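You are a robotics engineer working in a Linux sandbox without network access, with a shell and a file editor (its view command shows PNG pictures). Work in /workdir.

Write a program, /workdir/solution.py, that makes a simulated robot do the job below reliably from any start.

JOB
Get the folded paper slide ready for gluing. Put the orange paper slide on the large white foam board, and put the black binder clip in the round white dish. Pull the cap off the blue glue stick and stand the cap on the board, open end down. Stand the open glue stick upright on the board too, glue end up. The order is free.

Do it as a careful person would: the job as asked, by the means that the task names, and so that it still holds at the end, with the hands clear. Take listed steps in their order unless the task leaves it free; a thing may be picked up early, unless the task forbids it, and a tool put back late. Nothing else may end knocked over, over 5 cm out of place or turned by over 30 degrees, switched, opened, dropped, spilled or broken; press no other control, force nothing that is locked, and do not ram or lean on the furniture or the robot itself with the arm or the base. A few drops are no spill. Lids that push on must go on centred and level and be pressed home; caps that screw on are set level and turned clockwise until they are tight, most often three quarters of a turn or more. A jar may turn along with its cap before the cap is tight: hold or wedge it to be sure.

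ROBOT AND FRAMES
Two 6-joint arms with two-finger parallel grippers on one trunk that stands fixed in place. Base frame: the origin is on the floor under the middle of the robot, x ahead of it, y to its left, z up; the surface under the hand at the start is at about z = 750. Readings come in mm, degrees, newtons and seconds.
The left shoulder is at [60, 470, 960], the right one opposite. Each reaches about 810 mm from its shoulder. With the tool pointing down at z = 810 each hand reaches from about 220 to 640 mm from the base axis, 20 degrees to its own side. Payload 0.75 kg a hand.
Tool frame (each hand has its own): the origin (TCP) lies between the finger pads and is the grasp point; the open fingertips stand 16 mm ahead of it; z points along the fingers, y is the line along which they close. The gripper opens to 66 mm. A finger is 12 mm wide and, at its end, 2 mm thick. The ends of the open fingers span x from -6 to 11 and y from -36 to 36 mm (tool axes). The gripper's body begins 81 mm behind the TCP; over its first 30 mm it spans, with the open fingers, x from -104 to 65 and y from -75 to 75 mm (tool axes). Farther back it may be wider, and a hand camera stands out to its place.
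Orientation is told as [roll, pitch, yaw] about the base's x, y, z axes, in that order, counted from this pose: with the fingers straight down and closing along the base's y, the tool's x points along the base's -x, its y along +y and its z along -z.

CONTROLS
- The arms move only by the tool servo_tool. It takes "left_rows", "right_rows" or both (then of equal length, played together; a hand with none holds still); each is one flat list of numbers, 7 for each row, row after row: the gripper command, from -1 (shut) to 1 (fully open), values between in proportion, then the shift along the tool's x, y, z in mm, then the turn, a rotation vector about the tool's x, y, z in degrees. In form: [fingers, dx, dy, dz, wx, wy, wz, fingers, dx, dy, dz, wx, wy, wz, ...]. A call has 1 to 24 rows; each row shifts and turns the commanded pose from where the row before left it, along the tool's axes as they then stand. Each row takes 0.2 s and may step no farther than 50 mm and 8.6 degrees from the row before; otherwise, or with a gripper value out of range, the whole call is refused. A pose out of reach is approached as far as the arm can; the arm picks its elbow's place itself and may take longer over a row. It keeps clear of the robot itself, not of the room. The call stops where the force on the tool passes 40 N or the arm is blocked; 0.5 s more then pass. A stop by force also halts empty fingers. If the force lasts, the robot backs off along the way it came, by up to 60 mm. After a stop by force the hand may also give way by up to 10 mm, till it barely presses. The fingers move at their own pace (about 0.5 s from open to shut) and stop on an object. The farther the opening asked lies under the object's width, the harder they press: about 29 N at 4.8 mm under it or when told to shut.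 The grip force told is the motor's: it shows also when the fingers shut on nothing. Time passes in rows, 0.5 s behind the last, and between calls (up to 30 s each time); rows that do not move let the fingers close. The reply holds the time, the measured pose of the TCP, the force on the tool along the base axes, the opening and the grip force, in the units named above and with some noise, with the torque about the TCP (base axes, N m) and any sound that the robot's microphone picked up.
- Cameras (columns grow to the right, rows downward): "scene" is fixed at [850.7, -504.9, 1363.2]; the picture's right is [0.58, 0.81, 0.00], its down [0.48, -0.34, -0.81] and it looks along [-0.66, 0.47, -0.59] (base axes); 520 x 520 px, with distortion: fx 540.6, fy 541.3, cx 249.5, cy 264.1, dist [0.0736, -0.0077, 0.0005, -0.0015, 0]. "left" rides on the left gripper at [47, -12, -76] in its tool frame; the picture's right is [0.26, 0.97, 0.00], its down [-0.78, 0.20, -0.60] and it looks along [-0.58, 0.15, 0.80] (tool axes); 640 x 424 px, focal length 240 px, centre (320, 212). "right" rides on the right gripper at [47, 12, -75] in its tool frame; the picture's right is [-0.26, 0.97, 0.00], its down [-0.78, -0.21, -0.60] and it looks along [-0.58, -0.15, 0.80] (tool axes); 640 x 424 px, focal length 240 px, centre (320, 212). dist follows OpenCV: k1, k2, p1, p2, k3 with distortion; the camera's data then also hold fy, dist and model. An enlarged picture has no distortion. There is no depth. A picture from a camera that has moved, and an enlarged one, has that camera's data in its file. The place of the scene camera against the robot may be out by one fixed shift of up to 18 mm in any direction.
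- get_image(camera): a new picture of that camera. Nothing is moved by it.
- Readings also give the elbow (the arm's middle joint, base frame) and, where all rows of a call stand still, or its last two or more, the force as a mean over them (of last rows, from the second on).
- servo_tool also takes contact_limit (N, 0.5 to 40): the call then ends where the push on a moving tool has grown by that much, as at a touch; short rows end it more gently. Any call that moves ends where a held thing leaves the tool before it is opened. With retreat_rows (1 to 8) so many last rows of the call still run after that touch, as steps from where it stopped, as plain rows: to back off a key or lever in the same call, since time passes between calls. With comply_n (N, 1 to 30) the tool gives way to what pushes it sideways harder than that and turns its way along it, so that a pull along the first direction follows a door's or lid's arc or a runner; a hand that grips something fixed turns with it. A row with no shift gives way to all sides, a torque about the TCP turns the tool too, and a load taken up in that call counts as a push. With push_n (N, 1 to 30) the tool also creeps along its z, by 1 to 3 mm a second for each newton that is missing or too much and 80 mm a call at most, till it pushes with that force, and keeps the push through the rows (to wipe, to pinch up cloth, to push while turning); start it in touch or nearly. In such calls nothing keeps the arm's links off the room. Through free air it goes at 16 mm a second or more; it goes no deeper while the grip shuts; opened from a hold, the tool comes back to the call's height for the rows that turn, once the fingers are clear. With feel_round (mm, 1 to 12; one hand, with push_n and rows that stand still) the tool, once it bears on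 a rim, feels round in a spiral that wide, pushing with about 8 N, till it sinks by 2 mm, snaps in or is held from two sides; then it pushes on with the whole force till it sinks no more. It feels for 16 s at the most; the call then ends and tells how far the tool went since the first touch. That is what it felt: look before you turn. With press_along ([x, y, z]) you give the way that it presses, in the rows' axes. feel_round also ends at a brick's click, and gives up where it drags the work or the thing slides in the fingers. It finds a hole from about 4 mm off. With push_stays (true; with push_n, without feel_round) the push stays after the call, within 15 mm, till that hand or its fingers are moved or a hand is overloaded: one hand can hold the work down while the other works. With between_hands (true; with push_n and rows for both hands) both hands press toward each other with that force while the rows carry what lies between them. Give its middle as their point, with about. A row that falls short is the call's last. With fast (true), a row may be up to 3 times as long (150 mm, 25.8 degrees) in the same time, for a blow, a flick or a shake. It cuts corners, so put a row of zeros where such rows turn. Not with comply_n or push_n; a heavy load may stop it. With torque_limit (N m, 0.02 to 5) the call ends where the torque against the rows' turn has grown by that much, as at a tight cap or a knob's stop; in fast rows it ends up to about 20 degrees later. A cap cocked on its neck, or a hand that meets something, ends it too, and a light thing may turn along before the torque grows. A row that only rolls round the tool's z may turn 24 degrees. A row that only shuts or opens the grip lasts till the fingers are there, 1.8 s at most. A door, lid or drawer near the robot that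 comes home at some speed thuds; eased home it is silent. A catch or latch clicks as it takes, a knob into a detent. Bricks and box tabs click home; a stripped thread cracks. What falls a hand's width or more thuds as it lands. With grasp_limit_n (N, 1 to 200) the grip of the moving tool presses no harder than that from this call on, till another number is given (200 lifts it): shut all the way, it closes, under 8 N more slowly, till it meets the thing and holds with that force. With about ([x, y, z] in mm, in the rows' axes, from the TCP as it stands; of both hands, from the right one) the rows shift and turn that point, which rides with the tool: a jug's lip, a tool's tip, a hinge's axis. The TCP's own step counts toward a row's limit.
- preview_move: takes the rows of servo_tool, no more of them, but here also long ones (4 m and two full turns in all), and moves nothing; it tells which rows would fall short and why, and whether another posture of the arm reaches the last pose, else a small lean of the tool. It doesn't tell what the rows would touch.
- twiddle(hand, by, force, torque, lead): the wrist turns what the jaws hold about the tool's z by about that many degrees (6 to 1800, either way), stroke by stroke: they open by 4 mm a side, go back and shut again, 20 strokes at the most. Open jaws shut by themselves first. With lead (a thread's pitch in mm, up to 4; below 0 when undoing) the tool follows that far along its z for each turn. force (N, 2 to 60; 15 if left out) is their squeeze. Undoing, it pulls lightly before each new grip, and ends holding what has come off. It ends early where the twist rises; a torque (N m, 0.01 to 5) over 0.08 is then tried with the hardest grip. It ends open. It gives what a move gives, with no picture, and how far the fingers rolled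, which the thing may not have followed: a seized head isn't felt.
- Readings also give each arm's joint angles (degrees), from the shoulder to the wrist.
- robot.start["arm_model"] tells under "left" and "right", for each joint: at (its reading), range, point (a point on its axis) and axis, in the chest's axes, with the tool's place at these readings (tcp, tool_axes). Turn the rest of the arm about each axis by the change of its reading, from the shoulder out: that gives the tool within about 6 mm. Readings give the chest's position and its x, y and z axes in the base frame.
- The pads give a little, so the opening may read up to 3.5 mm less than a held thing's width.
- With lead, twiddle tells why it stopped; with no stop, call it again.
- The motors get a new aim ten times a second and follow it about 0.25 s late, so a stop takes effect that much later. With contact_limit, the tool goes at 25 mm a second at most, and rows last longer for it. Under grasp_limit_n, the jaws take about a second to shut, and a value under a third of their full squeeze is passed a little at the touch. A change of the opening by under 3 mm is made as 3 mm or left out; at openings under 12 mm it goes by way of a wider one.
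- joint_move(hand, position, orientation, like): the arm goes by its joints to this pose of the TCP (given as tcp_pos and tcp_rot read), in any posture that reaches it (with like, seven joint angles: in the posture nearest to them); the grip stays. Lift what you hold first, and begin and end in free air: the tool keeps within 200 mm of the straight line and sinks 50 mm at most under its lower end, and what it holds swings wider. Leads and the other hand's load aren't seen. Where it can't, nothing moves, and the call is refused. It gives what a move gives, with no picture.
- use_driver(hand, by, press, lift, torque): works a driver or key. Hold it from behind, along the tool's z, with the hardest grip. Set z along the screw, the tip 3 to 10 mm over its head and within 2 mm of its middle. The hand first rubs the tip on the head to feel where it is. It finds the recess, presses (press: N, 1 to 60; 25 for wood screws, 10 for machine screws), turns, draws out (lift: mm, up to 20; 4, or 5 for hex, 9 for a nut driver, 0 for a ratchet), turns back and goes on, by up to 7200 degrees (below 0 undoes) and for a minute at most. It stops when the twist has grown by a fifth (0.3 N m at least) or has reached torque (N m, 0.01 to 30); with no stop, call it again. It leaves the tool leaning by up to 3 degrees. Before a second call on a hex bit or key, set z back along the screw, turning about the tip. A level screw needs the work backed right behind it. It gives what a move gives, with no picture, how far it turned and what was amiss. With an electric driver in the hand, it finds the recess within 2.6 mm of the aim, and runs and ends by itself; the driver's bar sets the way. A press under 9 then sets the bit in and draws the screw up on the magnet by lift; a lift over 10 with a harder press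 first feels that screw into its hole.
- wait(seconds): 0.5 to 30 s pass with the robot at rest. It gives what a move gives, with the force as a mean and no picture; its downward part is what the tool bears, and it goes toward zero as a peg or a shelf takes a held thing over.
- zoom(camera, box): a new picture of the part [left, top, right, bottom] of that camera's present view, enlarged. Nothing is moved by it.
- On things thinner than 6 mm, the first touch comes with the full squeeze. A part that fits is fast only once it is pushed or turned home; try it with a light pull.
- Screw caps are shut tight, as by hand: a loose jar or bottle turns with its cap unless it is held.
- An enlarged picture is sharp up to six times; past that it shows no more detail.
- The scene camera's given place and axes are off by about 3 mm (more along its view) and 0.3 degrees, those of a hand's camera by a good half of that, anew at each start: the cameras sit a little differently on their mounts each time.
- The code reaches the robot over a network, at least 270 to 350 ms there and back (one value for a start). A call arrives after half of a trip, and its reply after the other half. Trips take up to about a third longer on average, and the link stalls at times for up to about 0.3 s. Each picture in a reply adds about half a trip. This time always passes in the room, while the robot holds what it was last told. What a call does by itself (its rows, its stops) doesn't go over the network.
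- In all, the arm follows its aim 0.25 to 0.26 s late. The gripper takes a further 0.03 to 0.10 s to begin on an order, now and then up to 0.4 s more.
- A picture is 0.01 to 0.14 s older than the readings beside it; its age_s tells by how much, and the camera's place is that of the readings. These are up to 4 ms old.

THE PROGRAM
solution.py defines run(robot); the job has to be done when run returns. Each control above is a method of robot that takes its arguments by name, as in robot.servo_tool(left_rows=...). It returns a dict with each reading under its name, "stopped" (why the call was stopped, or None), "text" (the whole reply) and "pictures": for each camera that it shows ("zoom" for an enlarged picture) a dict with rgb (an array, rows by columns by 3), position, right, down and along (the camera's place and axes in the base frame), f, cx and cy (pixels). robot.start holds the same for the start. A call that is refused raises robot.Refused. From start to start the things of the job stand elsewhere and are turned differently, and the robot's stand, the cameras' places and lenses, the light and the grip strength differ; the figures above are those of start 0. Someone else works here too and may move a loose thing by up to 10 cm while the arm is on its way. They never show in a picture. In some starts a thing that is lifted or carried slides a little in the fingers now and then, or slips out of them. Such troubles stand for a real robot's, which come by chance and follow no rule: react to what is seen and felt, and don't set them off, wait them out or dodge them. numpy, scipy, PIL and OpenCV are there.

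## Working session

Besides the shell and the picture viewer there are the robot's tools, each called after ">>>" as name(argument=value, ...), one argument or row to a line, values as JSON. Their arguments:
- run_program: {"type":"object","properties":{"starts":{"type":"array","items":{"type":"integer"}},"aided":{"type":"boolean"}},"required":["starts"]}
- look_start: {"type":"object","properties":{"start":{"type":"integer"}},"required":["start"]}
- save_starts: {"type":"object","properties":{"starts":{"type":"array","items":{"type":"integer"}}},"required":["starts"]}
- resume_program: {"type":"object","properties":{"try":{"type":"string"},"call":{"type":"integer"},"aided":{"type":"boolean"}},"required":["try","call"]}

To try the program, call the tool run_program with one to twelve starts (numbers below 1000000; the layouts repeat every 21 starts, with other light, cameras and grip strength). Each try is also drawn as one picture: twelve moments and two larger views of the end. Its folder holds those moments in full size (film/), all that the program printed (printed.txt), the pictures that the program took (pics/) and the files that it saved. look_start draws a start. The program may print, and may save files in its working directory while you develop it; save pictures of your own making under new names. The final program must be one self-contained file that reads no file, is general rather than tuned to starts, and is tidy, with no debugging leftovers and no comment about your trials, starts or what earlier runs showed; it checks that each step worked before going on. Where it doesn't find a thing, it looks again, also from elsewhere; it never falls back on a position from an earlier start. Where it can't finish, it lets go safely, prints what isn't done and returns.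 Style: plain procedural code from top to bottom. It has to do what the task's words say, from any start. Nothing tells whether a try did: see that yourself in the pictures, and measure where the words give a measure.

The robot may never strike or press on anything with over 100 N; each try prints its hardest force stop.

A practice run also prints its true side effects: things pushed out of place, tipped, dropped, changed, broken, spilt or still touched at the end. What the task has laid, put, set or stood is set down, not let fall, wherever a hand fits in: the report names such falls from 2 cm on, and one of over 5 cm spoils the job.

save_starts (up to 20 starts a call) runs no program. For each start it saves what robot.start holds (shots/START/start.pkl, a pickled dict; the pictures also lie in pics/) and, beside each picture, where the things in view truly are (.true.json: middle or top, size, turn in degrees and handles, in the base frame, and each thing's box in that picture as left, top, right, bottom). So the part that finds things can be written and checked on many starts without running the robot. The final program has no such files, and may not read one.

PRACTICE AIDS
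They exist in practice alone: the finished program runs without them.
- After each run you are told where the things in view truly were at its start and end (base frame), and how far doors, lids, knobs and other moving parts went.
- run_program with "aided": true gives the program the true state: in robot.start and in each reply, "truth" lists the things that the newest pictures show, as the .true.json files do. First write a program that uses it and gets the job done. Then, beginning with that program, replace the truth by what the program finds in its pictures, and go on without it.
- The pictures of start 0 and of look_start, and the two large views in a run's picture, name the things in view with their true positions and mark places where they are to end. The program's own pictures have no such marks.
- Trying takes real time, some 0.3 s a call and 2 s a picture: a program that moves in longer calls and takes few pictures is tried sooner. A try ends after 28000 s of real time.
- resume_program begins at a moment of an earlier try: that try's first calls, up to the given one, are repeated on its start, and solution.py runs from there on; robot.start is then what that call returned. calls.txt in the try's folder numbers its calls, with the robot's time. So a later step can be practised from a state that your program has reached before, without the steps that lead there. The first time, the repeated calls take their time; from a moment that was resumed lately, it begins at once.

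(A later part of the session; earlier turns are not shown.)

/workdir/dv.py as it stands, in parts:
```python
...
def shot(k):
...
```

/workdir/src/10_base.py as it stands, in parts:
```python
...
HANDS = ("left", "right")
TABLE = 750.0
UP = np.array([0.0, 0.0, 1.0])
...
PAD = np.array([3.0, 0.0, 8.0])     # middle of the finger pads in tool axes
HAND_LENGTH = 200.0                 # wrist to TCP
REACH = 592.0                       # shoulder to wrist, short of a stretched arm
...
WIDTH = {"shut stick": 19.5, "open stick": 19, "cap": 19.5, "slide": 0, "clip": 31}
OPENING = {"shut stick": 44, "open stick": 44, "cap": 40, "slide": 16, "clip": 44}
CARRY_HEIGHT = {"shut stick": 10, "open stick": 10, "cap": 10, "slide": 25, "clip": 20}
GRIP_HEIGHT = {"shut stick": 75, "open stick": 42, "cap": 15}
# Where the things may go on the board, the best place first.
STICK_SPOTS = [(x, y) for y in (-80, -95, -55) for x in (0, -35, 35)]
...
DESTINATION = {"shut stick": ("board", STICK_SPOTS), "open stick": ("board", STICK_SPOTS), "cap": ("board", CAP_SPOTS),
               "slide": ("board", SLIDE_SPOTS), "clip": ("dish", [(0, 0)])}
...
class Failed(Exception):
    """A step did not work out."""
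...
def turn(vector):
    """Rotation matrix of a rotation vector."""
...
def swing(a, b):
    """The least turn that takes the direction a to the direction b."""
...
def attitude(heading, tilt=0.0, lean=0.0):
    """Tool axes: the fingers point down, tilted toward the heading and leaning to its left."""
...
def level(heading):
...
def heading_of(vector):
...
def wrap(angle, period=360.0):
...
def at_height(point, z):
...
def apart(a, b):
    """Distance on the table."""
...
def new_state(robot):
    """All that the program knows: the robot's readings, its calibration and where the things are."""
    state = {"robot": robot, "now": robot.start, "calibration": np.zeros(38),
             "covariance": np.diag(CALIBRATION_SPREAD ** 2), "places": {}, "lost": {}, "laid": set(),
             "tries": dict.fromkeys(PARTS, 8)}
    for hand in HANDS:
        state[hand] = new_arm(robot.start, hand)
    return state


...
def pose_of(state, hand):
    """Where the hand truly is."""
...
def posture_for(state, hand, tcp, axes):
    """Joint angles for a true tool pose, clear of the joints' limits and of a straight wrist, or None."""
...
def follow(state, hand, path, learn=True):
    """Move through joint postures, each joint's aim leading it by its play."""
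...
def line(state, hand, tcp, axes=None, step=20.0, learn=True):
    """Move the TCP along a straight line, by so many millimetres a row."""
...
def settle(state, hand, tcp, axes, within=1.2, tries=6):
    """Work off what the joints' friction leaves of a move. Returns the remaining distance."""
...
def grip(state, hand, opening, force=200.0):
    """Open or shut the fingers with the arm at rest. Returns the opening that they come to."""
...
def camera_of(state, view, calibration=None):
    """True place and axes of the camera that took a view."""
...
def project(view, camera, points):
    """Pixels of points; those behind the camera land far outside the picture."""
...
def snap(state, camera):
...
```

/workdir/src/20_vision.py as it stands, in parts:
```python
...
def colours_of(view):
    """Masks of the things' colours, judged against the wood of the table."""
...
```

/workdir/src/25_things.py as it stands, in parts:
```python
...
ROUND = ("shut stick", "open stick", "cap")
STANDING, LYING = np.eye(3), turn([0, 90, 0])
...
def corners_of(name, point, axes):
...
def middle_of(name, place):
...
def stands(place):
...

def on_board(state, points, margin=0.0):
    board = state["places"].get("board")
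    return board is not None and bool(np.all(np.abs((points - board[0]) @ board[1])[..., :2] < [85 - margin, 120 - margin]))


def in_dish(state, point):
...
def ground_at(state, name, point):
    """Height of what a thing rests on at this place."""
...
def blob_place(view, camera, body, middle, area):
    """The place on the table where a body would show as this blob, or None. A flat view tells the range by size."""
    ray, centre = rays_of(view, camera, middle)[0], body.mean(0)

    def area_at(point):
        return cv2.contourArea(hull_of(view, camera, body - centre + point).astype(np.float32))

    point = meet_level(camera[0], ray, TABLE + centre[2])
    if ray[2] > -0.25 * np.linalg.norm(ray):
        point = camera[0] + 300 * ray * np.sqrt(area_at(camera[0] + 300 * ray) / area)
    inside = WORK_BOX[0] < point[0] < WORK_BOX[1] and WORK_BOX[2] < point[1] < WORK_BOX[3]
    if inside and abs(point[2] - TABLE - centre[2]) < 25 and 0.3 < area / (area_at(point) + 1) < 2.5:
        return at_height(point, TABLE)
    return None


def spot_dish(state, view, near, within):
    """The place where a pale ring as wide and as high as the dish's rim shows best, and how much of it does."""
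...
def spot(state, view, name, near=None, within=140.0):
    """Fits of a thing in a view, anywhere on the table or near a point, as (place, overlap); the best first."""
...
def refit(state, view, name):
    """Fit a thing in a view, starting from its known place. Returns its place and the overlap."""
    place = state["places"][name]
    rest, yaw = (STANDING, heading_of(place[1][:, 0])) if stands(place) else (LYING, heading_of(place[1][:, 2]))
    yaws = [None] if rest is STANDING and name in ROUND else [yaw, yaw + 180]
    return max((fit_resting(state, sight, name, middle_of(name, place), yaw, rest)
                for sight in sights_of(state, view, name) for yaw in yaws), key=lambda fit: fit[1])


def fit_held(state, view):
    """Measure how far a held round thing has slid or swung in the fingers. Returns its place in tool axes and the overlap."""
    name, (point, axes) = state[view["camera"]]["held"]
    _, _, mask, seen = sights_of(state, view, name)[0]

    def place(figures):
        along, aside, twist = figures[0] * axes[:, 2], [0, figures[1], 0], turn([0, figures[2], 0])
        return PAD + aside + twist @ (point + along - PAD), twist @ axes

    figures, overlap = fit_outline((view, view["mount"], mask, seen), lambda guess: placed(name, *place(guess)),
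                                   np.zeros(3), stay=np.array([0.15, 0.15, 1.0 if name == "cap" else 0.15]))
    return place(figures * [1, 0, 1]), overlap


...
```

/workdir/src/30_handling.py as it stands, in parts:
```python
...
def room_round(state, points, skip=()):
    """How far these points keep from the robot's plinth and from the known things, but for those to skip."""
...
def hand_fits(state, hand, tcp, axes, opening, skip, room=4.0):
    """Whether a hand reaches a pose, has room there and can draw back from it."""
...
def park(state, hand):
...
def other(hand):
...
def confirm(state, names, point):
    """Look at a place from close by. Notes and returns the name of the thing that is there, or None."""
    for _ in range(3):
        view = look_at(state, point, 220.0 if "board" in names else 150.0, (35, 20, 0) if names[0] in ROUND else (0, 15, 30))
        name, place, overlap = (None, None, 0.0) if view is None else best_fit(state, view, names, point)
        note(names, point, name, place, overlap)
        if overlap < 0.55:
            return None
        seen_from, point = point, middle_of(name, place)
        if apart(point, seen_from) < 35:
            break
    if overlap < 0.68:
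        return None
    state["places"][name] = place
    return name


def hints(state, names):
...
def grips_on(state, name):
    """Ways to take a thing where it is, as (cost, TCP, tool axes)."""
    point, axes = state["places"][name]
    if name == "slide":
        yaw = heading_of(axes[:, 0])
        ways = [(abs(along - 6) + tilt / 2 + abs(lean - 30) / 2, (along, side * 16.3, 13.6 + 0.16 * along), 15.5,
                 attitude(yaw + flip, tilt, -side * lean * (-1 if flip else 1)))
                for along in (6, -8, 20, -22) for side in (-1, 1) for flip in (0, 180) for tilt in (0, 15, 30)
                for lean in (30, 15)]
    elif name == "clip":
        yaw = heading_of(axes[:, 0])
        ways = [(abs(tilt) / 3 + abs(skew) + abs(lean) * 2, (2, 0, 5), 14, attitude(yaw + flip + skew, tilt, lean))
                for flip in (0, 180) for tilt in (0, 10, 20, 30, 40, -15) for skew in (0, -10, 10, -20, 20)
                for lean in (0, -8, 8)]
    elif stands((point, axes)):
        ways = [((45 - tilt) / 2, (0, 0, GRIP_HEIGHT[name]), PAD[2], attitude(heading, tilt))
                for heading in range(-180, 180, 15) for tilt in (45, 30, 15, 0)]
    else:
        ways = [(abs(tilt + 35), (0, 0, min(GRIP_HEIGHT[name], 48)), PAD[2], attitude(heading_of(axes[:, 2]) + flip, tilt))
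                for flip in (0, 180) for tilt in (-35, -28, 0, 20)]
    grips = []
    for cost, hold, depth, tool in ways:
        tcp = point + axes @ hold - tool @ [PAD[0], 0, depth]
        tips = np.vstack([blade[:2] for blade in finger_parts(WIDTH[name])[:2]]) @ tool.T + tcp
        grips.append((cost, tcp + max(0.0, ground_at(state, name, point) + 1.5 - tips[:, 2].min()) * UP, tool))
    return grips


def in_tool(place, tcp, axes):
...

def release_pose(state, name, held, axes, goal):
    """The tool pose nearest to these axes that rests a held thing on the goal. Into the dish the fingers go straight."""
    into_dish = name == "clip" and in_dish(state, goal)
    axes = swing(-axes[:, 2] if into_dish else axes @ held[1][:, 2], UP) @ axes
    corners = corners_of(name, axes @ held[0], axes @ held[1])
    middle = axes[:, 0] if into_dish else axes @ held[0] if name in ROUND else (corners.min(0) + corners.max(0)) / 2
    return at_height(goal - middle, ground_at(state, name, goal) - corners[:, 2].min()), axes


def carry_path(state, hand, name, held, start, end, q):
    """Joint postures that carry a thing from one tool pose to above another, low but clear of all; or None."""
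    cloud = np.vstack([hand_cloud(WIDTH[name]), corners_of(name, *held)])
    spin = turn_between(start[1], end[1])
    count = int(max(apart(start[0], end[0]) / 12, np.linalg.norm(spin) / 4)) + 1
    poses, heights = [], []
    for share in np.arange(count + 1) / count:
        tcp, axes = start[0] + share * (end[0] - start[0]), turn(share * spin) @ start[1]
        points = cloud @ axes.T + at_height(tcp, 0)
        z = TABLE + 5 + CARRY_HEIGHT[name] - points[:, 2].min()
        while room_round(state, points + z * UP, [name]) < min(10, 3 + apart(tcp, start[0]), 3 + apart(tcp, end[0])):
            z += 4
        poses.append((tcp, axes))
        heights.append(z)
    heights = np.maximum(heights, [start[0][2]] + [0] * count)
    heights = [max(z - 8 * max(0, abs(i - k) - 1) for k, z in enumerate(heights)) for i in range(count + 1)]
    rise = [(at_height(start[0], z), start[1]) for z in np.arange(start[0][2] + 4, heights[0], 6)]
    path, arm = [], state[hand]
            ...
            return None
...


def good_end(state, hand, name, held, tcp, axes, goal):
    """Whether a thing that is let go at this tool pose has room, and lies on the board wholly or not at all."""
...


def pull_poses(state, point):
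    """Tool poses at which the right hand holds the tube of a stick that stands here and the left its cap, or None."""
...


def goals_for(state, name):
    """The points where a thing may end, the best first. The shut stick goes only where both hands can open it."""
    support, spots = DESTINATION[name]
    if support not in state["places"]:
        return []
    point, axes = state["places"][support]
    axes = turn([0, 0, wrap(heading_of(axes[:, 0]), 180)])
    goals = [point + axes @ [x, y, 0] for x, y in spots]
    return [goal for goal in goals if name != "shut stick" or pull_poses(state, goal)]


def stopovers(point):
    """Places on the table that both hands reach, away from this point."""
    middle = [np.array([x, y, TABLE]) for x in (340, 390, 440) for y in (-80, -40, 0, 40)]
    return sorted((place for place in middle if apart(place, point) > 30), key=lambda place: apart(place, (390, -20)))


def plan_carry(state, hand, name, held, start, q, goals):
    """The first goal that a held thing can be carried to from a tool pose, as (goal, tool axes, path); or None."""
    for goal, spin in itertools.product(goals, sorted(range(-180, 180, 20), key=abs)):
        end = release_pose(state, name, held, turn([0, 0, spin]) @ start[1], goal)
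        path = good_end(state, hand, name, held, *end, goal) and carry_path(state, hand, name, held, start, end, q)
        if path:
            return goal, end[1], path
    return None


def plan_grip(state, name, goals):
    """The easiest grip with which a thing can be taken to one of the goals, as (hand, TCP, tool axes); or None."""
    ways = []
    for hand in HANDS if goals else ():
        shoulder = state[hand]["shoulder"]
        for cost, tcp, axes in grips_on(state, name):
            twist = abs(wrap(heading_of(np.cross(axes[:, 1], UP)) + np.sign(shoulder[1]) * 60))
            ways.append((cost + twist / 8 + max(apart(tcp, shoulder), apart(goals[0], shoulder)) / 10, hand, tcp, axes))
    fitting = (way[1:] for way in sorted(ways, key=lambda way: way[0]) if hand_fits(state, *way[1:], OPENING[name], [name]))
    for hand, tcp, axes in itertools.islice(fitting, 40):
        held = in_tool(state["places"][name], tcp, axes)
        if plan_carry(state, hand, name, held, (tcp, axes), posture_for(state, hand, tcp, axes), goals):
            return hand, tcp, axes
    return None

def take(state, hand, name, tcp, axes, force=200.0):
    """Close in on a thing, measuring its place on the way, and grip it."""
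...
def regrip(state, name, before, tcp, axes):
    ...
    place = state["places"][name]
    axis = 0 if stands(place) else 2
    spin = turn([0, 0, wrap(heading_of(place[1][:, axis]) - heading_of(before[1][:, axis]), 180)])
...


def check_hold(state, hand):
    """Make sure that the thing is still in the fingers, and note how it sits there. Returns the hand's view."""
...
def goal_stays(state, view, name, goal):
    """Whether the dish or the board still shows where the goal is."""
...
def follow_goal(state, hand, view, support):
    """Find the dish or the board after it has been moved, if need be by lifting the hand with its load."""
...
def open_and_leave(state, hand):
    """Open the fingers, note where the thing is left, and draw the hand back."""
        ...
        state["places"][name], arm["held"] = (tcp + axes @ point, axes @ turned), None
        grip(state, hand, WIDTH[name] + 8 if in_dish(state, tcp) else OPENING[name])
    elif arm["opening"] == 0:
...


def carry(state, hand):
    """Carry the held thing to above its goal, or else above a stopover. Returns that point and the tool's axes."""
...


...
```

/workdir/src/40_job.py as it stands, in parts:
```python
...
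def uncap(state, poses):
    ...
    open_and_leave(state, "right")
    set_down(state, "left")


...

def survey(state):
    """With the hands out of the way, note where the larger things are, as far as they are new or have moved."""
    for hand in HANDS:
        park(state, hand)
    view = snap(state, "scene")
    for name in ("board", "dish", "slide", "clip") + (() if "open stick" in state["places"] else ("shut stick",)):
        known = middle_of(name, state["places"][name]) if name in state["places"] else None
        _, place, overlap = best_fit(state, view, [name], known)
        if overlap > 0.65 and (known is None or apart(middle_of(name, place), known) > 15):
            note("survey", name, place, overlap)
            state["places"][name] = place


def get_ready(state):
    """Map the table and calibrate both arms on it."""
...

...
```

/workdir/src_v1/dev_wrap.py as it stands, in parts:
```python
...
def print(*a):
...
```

```bash
cd /workdir && cat > /tmp/cov.py <<'EOF'
exec(open('dv.py').read())
note=lambda *a:None
S,v,T=shot(0)
for k in range(20):
    s,_,t=shot(k);c=t.get('binder clip')
    if c: print(k,c['centre'][:2],c['yaw'],s['left']['shoulder'].round(),end='; ')
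print()
def ok(name,place):
    S['places']={name:place}
    for cost,tcp,axes in sorted(grips_on(S,name),key=lambda g:g[0]):
        for hand in HANDS:
            if np.linalg.norm(tcp-HAND_LENGTH*axes[:,2]-S[hand]['shoulder'])<REACH and hand_fits(S,hand,tcp,axes,OPENING[name],[name]): return True
    return False
for y in (0,-50,-100,-150,-200):
    print(y,[sum(ok('clip',(np.array([x,y,750.]),turn([0,0,yaw]))) for yaw in range(0,180,15)) for x in range(500,660,20)])
EOF
time python /tmp/cov.py
```

```text
0 [502.0, -120.0] -15.0 [ 60. 470. 960.]; 1 [580.0, -67.0] 158.0 [ 60. 470. 960.]; 2 [499.0, -121.0] -96.0 [ 60. 470. 960.]; 3 [504.0, 51.0] 115.0 [ 60. 470. 960.]; 4 [498.0, -108.0] 118.0 [ 60. 470. 960.]; 5 [539.0, 49.0] 157.0 [ 60. 470. 960.]; 6 [519.0, 46.0] -44.0 [ 60. 470. 960.]; 7 [521.0, 27.0] -79.0 [ 60. 470. 960.]; 8 [462.0, -89.0] -90.0 [ 60. 470. 960.]; 10 [497.0, -30.0] -104.0 [ 60. 470. 960.]; 11 [474.0, -1.0] -136.0 [ 60. 470. 960.]; 12 [495.0, -145.0] 0.0 [ 60. 470. 960.]; 13 [603.0, 135.0] -70.0 [ 60. 470. 960.]; 14 [494.0, 20.0] -24.0 [ 60. 470. 960.]; 15 [493.0, -17.0] 22.0 [ 60. 470. 960.]; 16 [496.0, -61.0] 68.0 [ 60. 470. 960.]; 17 [553.0, -127.0] 106.0 [ 60. 470. 960.]; 18 [539.0, 0.0] 22.0 [ 60. 470. 960.]; 19 [468.0, -43.0] -10.0 [ 60. 470. 960.]; 
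0 [12, 12, 12, 12, 12, 0, 0, 0]
-50 [12, 12, 12, 10, 10, 8, 6, 0]
-100 [12, 12, 12, 12, 12, 10, 9, 8]
-150 [12, 12, 12, 12, 12, 12, 11, 10]
-200 [12, 12, 12, 12, 12, 12, 12, 12]
real	0m9.439s
user	0m9.532s
sys	0m0.059s
```

```bash
cd /workdir && cat > /tmp/lg.py <<'EOF'
import re,sys,glob,numpy as np
for f in sorted(sum((glob.glob('runs/%s*/log.txt'%a) for a in sys.argv[1:]),[])):
    out=[]
    for l in open(f):
        l=l.strip()
        m=re.match(r'\d+ v\d+ held (.*?) \[(.*?)\] \[(.*?)\] (.*)',l)
        if m and (np.linalg.norm(np.array(m[2].split(),float))>2.2 or abs(np.array(m[3].split(),float)).max()>3): out.append(l)
        m=re.match(r'\d+ v\d+ (gripped \S+|down) \[(.*?)\]',l)
        if m and np.linalg.norm(np.array(m[2].split(),float))>3.6: out.append(l)
        m=re.match(r"\d+ v\d+ (\(.*?\)) \[.*?\] .* ([\d.]+)$",l)
        if m and float(m[2])<0.72 and 'clip' not in m[1]: out.append(l)
        m=re.match(r"\d+ v\d+ (left|right) .* ([\d.]+)$",l)
        if m and float(m[2])<0.78: out.append(l)
        m=re.match(r"\d+ v\d+ share (.*)",l)
        if m and float(m[1])<0.68: out.append(l)
        m=re.match(r"\d+ v\d+ bare (.*)",l)
        if m and float(m[1])>0.2: out.append(l)
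        if ' survey ' in l and int(l.split()[0])>30 and 'clip' not in l: out.append(l)
        if 'PRINT' in l and 'all done' not in l and 'clip is not to be' not in l: out.append(l)
    print(f[5:-8],*[o[:120] for o in out[:12]],sep='\n   ')
EOF
cp /tmp/lg.py lg.py; python lg.py 013 014
```

```text
013_start1
   298 v45 right 45.00 clip [584.2 -62.8 750. ] y-6 up1.0 0.74
   310 v45 PRINT the fingers did not close on the clip
   330 v48 PRINT no hand can get at the clip
   342 v51 PRINT no hand can get at the clip
   355 v54 PRINT no hand can get at the clip
   367 v57 PRINT no hand can get at the clip
   379 v60 PRINT no hand can get at the clip
   392 v63 PRINT no hand can get at the clip
   404 v66 PRINT no hand can get at the clip
   450 v75 PRINT not done: putting the clip in the dish
013_start2
   161 v20 held cap [ 0.2  0.  -2.1] [0.  6.3 0. ] 0.67
   164 v21 held cap [-0.3  0.  -1.5] [-0.   3.1  0. ] 0.80
   169 v22 held cap [-0.1  0.  -1.4] [-0.  4.  0.] 0.59
   978 v177 PRINT not done: putting the clip in the dish
013_start3
   102 v16 right 45.00 shut stick [318.9 159.6 755. ] y0 up1.0 0.69
   1017 v184 PRINT not done: putting the clip in the dish
013_start4
   153 v18 held cap [-2.3  0.  -1.6] [ 0.  -2.5 -0. ] 0.96
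   181 v22 held cap [-1.3  0.  -2. ] [ 0.   2.1 -0. ] 0.75
   270 v35 bare 0.25
   335 v45 gripped 31.20 [1.3 0.  3.4]
013_start5
   48 v6 gripped 19.30 [ 0.7 -3.4  2.9]
   50 v7 held shut stick [4.  0.  1.1] [-0.   1.5 -0. ] 0.89
   136 v18 held cap [-3.8  0.  -2.7] [-0.  -4.3  0. ] 0.96
   240 v35 bare 0.25
013_start6
   140 v18 held cap [-2.6  0.  -1.6] [-0.  -3.4  0. ] 0.97
   166 v22 held cap [-1.9  0.  -2.6] [0.  2.7 0. ] 0.72
   254 v35 bare 0.23
   397 v56 PRINT the dish has been moved
   403 v57 ('dish',) [410. -70. 773.] dish [ 444. -116.  750.] y0 up1.0 0.67
   406 v58 ('dish',) [ 444. -116.  773.] dish [ 444. -117.  750.] y0 up1.0 0.61
   415 v60 ('dish',) [ 444. -118.  773.] dish [ 444. -117.  750.] y0 up1.0 0.63
   433 v62 ('dish',) [ 444. -116.  773.] dish [ 444. -117.  750.] y0 up1.0 0.65
   452 v64 ('dish',) [ 444. -116.  773.] dish [ 444. -117.  750.] y0 up1.0 0.66
   479 v69 ('dish',) [ 446. -116.  773.] dish [ 446. -116.  750.] y0 up1.0 0.66
   487 v71 PRINT the dish is not to be found
   490 v71 PRINT a move ended early: stopped in row 3 (right hand): the held thing left the tool; the commanded pose is now
014_start1
   158 v22 held cap [-1.4  0.  -1.7] [0.  1.1 0. ] 0.69
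014_start10
   160 v21 held cap [-4.7  0.  -3.9] [ 0.  -3.7 -0. ] 0.97
014_start13
   84 v12 survey shut stick [425.9  54.2 765.5] y150 up0.0 0.78
   157 v20 held cap [-4.2  0.  -3.2] [ 0.  -3.7  0. ] 0.97
   405 v59 down [1.1 1.9 3.5]
014_start14
   132 v18 held cap [-3.9  0.  -2.7] [ 0.  -4.8 -0. ] 0.96
014_start6
   313 v45 gripped 30.70 [ 1.2 -1.9  4.2]
   968 v162 PRINT not done: putting the clip in the dish
014_start7
   158 v22 held cap [-1.   0.  -2.2] [ 0.   3.6 -0. ] 0.63
   1021 v177 PRINT not done: putting the clip in the dish
014_start8
   142 v18 held cap [-1.8  0.  -1.6] [-0.   -0.61  0.  ] 0.97
   158 v20 held cap [-0.1  0.  -1.4] [-0.   3.7  0. ] 0.48
   322 v45 gripped 31.40 [2.7 2.4 4.5]
   336 v48 down [1.1 1.4 3.4]
014_start9
   25 v4 ('shut stick', 'open stick') [424.4 -14.1 760.5] open stick [377.4  20.4 750. ] y0 up1.0 0.57
   149 v19 held cap [-2.8  0.  -3.3] [ 0.   1.9 -0. ] 0.97
   166 v21 held cap [-0.2  0.   1.2] [ 0.  -4.3  0. ] 0.61
   170 v22 held cap [-0.5  0.  -1.5] [0.  3.6 0. ] 0.91
```

```bash
cd /workdir && cat > /tmp/cov.py <<'EOF'
exec(open('dv.py').read())
note=lambda *a:None
S,v,T=shot(0)
print(S['left']['range'].T, np.linalg.norm(np.diff(S['left']['point'],axis=0),axis=1))
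board=(np.array([320,200,750.]),STANDING)
for name in ('cap','shut stick'):
  for pt in ((320,150),(380,200),(380,0),(450,100),(280,50)):
    out='';t=time.time()
    for yaw in range(-180,180,30):
        S['places']={'board':board}
        ax=turn([0,0,yaw])@LYING
        S['places'][name]=(np.array([*pt,ground_at(S,name,np.array([*pt,750.]))+10.5]),ax)
        p=plan_grip(S,name,goals_for(S,name)[:2])
        out+=p[0][0] if p else '.'
    print(name,pt,out,round(time.time()-t))
EOF
time python /tmp/cov.py
```

```text
[[-175. -104.    2. -175. -105. -175.]
 [ 175.   70.  178.  175.  126.  175.]] [ 48.1  305.84 200.   100.07 104.81]
cap (320, 150) ..ll..llll.. 1
cap (380, 200) llll...llll. 1
cap (380, 0) lr.rr...ll.l 1
cap (450, 100) ll......ll.. 1
cap (280, 50) ...rrr.lll.. 1
shut stick (320, 150) ..ll..llll.. 3
shut stick (380, 200) .lll...lll.. 3
shut stick (380, 0) .r.rr...ll.l 3
shut stick (450, 100) ll.r....ll.l 3
shut stick (280, 50) ...rrr.lll.. 3
real	0m22.390s
user	0m22.515s
sys	0m0.036s
```

```bash
cd /workdir && python - <<'EOF'
p='src/25_things.py'
s=open(p).read()
s=s.replace('''def on_board(''','''def lies(place):
    return abs(place[1][2, 2]) < 0.5


def on_board(''',1)
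s=s.replace('''    rest, yaw = (STANDING, heading_of(place[1][:, 0])) if stands(place) else (LYING, heading_of(place[1][:, 2]))
''','''    rest, yaw = (LYING, heading_of(place[1][:, 2])) if lies(place) else (STANDING, heading_of(place[1][:, 0]))
''')
s=s.replace('''def fit_held(''','''def shows_hollow(state, view, place):
    """Whether the upper end of a standing cap is its open one: then it is much darker within than at its rim."""
    def light_at(radius):
        ring = np.array([place[0] + 23 * UP + radius * level(angle) for angle in range(0, 360, 15)])
        pixels = np.float32(project(view, camera_of(state, view), ring))[None]
        return cv2.remap(colours_of(view)["light"], pixels[..., 0], pixels[..., 1], cv2.INTER_LINEAR)

    note("hollow", np.median(light_at(9.3)), np.median(light_at(4)))
    return np.median(light_at(9.3)) - np.median(light_at(4)) > 0.2


def note_place(state, view, name, place):
    """Note a thing's place. A cap's outline is the same end for end, so its hollow or the way it was left decides."""
    if name == "cap" and (place[1][:, 2] @ state["cap_axis"] < 0 if lies(place) else shows_hollow(state, view, place)):
        place = place[0] + 23 * place[1][:, 2], place[1] @ turn([180, 0, 0])
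    state["places"][name] = place


def fit_held(''')
open(p,'w').write(s)

p='src/10_base.py'
s=open(p).read()
s=s.replace('''"laid": set(),
''','''"laid": set(), "cap_axis": UP,
''')
open(p,'w').write(s)

p='src/30_handling.py'
s=open(p).read()
s=s.replace('''        return None
    state["places"][name] = place
    return name
''','''        return None
    note_place(state, view, name, place)
    return name
''')
s=s.replace('''        ways = [(abs(tilt) / 3 + abs(skew) + abs(lean) * 2, (2, 0, 5), 14, attitude(yaw + flip + skew, tilt, lean))
                for flip in (0, 180) for tilt in (0, 10, 20, 30, 40, -15) for skew in (0, -10, 10, -20, 20)
                for lean in (0, -8, 8)]
    elif stands((point, axes)):
        ways = [((45 - tilt) / 2, (0, 0, GRIP_HEIGHT[name]), PAD[2], attitude(heading, tilt))
                for heading in range(-180, 180, 15) for tilt in (45, 30, 15, 0)]
    else:
        ways = [(abs(tilt + 35), (0, 0, min(GRIP_HEIGHT[name], 48)), PAD[2], attitude(heading_of(axes[:, 2]) + flip, tilt))
                for flip in (0, 180) for tilt in (-35, -28, 0, 20)]
''','''        ways = [(tilt ** 2 / 100 + skew ** 2 / 12 + abs(lean) * 2, (2, 0, 5), 14, attitude(yaw + flip + skew, tilt, lean))
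                for flip in (0, 180) for tilt in (0, 10, 20, 30, 40, 50, -15) for skew in (0, -10, 10, -18, 18, -26, 26)
                for lean in (0, -8, 8)]
    elif lies((point, axes)):
        ways = [(abs(tilt + 35) / 2, (0, 0, LYING_GRIP[name]), PAD[2], attitude(heading_of(axes[:, 2]) + flip, tilt))
                for flip in (0, 180) for tilt in (-35, -30, 0, 20, 40)]
    elif stands((point, axes)):
        ways = [((45 - tilt) / 2, (0, 0, GRIP_HEIGHT[name]), PAD[2], attitude(heading, tilt))
                for heading in range(-180, 180, 15) for tilt in (45, 30, 15, 0)]
    else:
        ways = [(0, (0, 0, 10), PAD[2], attitude(heading, tilt)) for heading in range(-180, 180, 15) for tilt in (55, -35)]
''')
old=s[s.index('def release_pose('):s.index('def carry_path(')]
new='''def release_pose(state, name, held, axes, goal):
    """The tool pose nearest to these axes that rests a held thing at the goal. Into the dish the fingers go straight."""
    point, into_dish = goal[0], name == "clip" and in_dish(state, goal[0])
    axes = swing(-axes[:, 2] if into_dish else axes @ held[1][:, 2], goal[1][:, 2]) @ axes
    corners = corners_of(name, axes @ held[0], axes @ held[1])
    middle = axes[:, 0] if into_dish else axes @ held[0] if name in ROUND else (corners.min(0) + corners.max(0)) / 2
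    return at_height(point - middle, ground_at(state, name, point) - corners[:, 2].min()), axes


'''
s=s.replace(old,new)
old=s[s.index('def good_end('):s.index('def pull_poses(')]
new='''def good_end(state, hand, name, held, tcp, axes, point):
    """Whether a thing that is let go near a point at this tool pose has room, and is on the board wholly or not at all."""
    corners = corners_of(name, tcp + axes @ held[0], axes @ held[1])
    skip = [name, "dish"] if name == "clip" and in_dish(state, point) else [name]
    clear = on_board(state, corners, 12) or not any(on_board(state, corner, -10) for corner in corners[::5])
    return (clear and room_round(state, corners, skip) > 18 and (name == "slide" or abs(axes[2, 1]) < 0.3)
            and hand_fits(state, hand, tcp, axes, OPENING[name], skip))


'''
s=s.replace(old,new)
old=s[s.index('def goals_for('):s.index('def take(')]
new='''def goals_for(state, name):
    """The places where a thing may end, the best first. The shut stick goes only where both hands can open it."""
    support, spots = DESTINATION[name]
    if support not in state["places"]:
        return []
    point, axes = state["places"][support]
    axes = turn([0, 0, wrap(heading_of(axes[:, 0]), 180)])
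    points = [point + axes @ [x, y, 0] for x, y in spots]
    return [(point, STANDING) for point in points if name != "shut stick" or pull_poses(state, point)]


def stopovers(state, name):
    """Places on the table that both hands reach, away from where the thing is."""
    points = sorted((np.array([x, y, TABLE]) for x in (340, 390, 440) for y in (-80, -40, 0, 40)),
                    key=lambda point: apart(point, (390, -20)))
    return [(point, STANDING) for point in points if apart(point, state["places"][name][0]) > 30]


def lying_places(state, name):
    """Places where a round thing can be laid so that a hand can then stand it up."""
    points = [state["places"][name][0]] + [point for point, _ in stopovers(state, name)[::4]]
    places = [(at_height(point, ground_at(state, name, point) + 10.5), turn([0, 0, yaw]) @ LYING)
              for point in points for yaw in range(0, 360, 30)] if name in ROUND else []
    goals = goals_for(state, name)[:3] + stopovers(state, name)[:3]
    able = [bool(plan_grip(dict(state, places={**state["places"], name: place}), name, goals)) for place in places]
    return [place for i, place in enumerate(places) if all(able[i - i % 12 + (i + side) % 12] for side in (-1, 0, 1))]


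def plan_carry(state, hand, name, held, start, q, goals):
    """The first goal that a held thing can be carried to from a tool pose, as (goal, tool axes, path); or None."""
    for goal, spin in itertools.product(goals, sorted(range(-180, 180, 20), key=abs)):
        end = release_pose(state, name, held, turn([0, 0, spin]) @ start[1], goal)
        path = good_end(state, hand, name, held, *end, goal[0]) and carry_path(state, hand, name, held, start, end, q)
        if path:
            return goal, end[1], path
    return None


def plan_grip(state, name, goals):
    """The easiest grip with which a thing can be taken to one of the goals, as (hand, TCP, tool axes); or None."""
    ways, grips = [], grips_on(state, name) if goals else []
    for hand, (cost, tcp, axes) in itertools.product(HANDS, grips):
        shoulder = state[hand]["shoulder"]
        twist = abs(wrap(heading_of(np.cross(axes[:, 1], UP)) + np.sign(shoulder[1]) * 60))
        ways.append((cost + twist / 8 + max(apart(tcp, shoulder), apart(goals[0][0], shoulder)) / 10, hand, tcp, axes))
    fitting = (way[1:] for way in sorted(ways, key=lambda way: way[0]) if hand_fits(state, *way[1:], OPENING[name], [name]))
    for hand, tcp, axes in itertools.islice(fitting, 40):
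        held = in_tool(state["places"][name], tcp, axes)
        if plan_carry(state, hand, name, held, (tcp, axes), posture_for(state, hand, tcp, axes), goals):
            return hand, tcp, axes
    return None


'''
s=s.replace(old,new)
s=s.replace('''        state["places"][name] = place
        moved = middle_of(name, place) - middle_of(name, before)
        if np.linalg.norm(moved) > 15 or stands(place) != stands(before):
''','''        note_place(state, view, name, place)
        moved = middle_of(name, place) - middle_of(name, before)
        if np.linalg.norm(moved) > 15 or state["places"][name][1][:, 2] @ before[1][:, 2] < 0.9:
''')
s=s.replace('axis = 0 if stands(place) else 2','axis = 2 if lies(place) else 0')
s=s.replace('''        grip(state, hand, WIDTH[name] + 8''','''        if name == "cap":
            state["cap_axis"] = axes @ turned[:, 2]
        grip(state, hand, WIDTH[name] + 8''')
old=s[s.index('def carry(state'):]
new='''def carry(state, hand, fallbacks):
    """Carry the held thing to above a goal of its own, or else of these. Returns that goal and the tool's axes."""
    for _ in range(3):
        park(state, other(hand))
        name, held = state[hand]["held"]
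        plan = plan_carry(state, hand, name, held, pose_of(state, hand), state[hand]["q"], goals_for(state, name) + fallbacks)
        if plan is None:
            break
        goal, axes, path = plan
        note("carry", name, goal, axes[:, 2])
        follow(state, hand, path[:4])
        check_hold(state, hand)
        follow(state, hand, path[3:])
        view = check_hold(state, hand)
        if goal_stays(state, view, name, goal[0]):
            return goal, axes
        follow_goal(state, hand, view, DESTINATION[name][0])
    raise Failed("there is no way to carry the %s" % name)


def set_down(state, hand, fallbacks):
    """Carry the held thing to a goal, rest it there and let go."""
    goal, axes = carry(state, hand, fallbacks)
    name, held = state[hand]["held"]
    tcp, axes = release_pose(state, name, held, axes, goal)
    settle(state, hand, at_height(tcp, pose_of(state, hand)[0][2]), axes, within=2.0)
    line(state, hand, tcp + 8 * UP, axes, step=8)
    check_hold(state, hand)
    tcp, axes = release_pose(state, name, state[hand]["held"][1], axes, goal)
    settle(state, hand, tcp + 6 * UP, axes, within=2.0)
    line(state, hand, tcp + (1.5 if in_dish(state, goal[0]) else -1.5) * UP, axes, step=3, learn=False)
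    note("down", pose_of(state, hand)[0] - tcp)
    check_hold(state, hand)
    open_and_leave(state, hand)
    state["laid"].add(name)


def move(state, name):
    """Set a thing down where it is to end or, where no hand can do that, where the next grip will be better."""
    for places in (goals_for, stopovers, lying_places):
        goals = places(state, name)
        plan = plan_grip(state, name, goals)
        if plan is not None:
            break
    else:
        raise Failed("no hand can get at the %s" % name)
    hand, tcp, axes = plan
    note("plan", name, hand, tcp, axes[:, 2], places.__name__)
    fallbacks = stopovers(state, name) if places is goals_for else goals
    park(state, other(hand))
    take(state, hand, name, tcp, axes)
    state["laid"].discard(name)
    set_down(state, hand, fallbacks)
'''
s=s.replace(old,new)
open(p,'w').write(s)

p='src/10_base.py'
s=open(p).read()
s=s.replace('''GRIP_HEIGHT = {"shut stick": 75, "open stick": 42, "cap": 15}
''','''# How far from its foot a round thing is gripped, standing and lying.
GRIP_HEIGHT = {"shut stick": 75, "open stick": 42, "cap": 15}
LYING_GRIP = {"shut stick": 46, "open stick": 40, "cap": 14}
''')
open(p,'w').write(s)

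p='src/40_job.py'
s=open(p).read()
s=s.replace('set_down(state, "left")','set_down(state, "left", stopovers(state, "open stick"))')
old=s[s.index('def survey('):s.index('def get_ready(')]
new='''def survey(state):
    """With the hands out of the way, note where the larger things are, as far as they are new or have moved."""
    for hand in HANDS:
        park(state, hand)
    view = snap(state, "scene")
    for name in ("board", "dish", "slide", "clip") + (() if "open stick" in state["places"] else ("shut stick",)):
        known = middle_of(name, state["places"][name]) if name in state["places"] else None
        fits = [(place, overlap) for place, overlap in spot(state, view, name, known) if overlap > 0.65]
        if fits and (known is None or all(apart(middle_of(name, place), known) > 15 for place, _ in fits)):
            note("survey", name, *fits[0])
            state["places"][name] = max(fits, key=lambda fit: fit[1] + 0.1 * stands(fit[0]))[0]


'''
s=s.replace(old,new)
open(p,'w').write(s)
EOF
cat > /tmp/cov.py <<'EOF'
exec(open('dv.py').read())
note=lambda *a:None
S,v,T=shot(0)
board=(np.array([320,200,750.]),STANDING)
def plan(name):
    for f in (goals_for,stopovers,lying_places):
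        p=plan_grip(S,name,f(S,name))
        if p: return {goals_for:'G',stopovers:'s',lying_places:'l'}[f]
    return '.'
for name in ('cap','shut stick'):
  for pt in ((320,165),(380,0),(450,100)):
    out='';t=time.time()
    for yaw in list(range(-180,180,60))+[None]*(name=='cap'):
        S['places']={'board':board}
        if name=='cap': S['places']['open stick']=(np.array([320,120,755.]),STANDING)
        g=ground_at(S,name,np.array([*pt,750.]))
        S['places'][name]=(np.array([*pt,g+10.5]),turn([0,0,yaw])@LYING) if yaw is not None else (np.array([*pt,g+23]),turn([180,0,0]))
        out+=plan(name)
    print(name,pt,out,round(time.time()-t),flush=True)
EOF
time timeout 550 python /tmp/cov.py
```

```text
cap (320, 165) .llGGlG 42
cap (380, 0) GlGlGlG 45
cap (450, 100) GlllGlG 53
shut stick (320, 165) lGlGGl 32
shut stick (380, 0) GlGlGl 38
shut stick (450, 100) GGllGG 23
real	3m52.549s
user	3m51.519s
sys	0m0.070s
```

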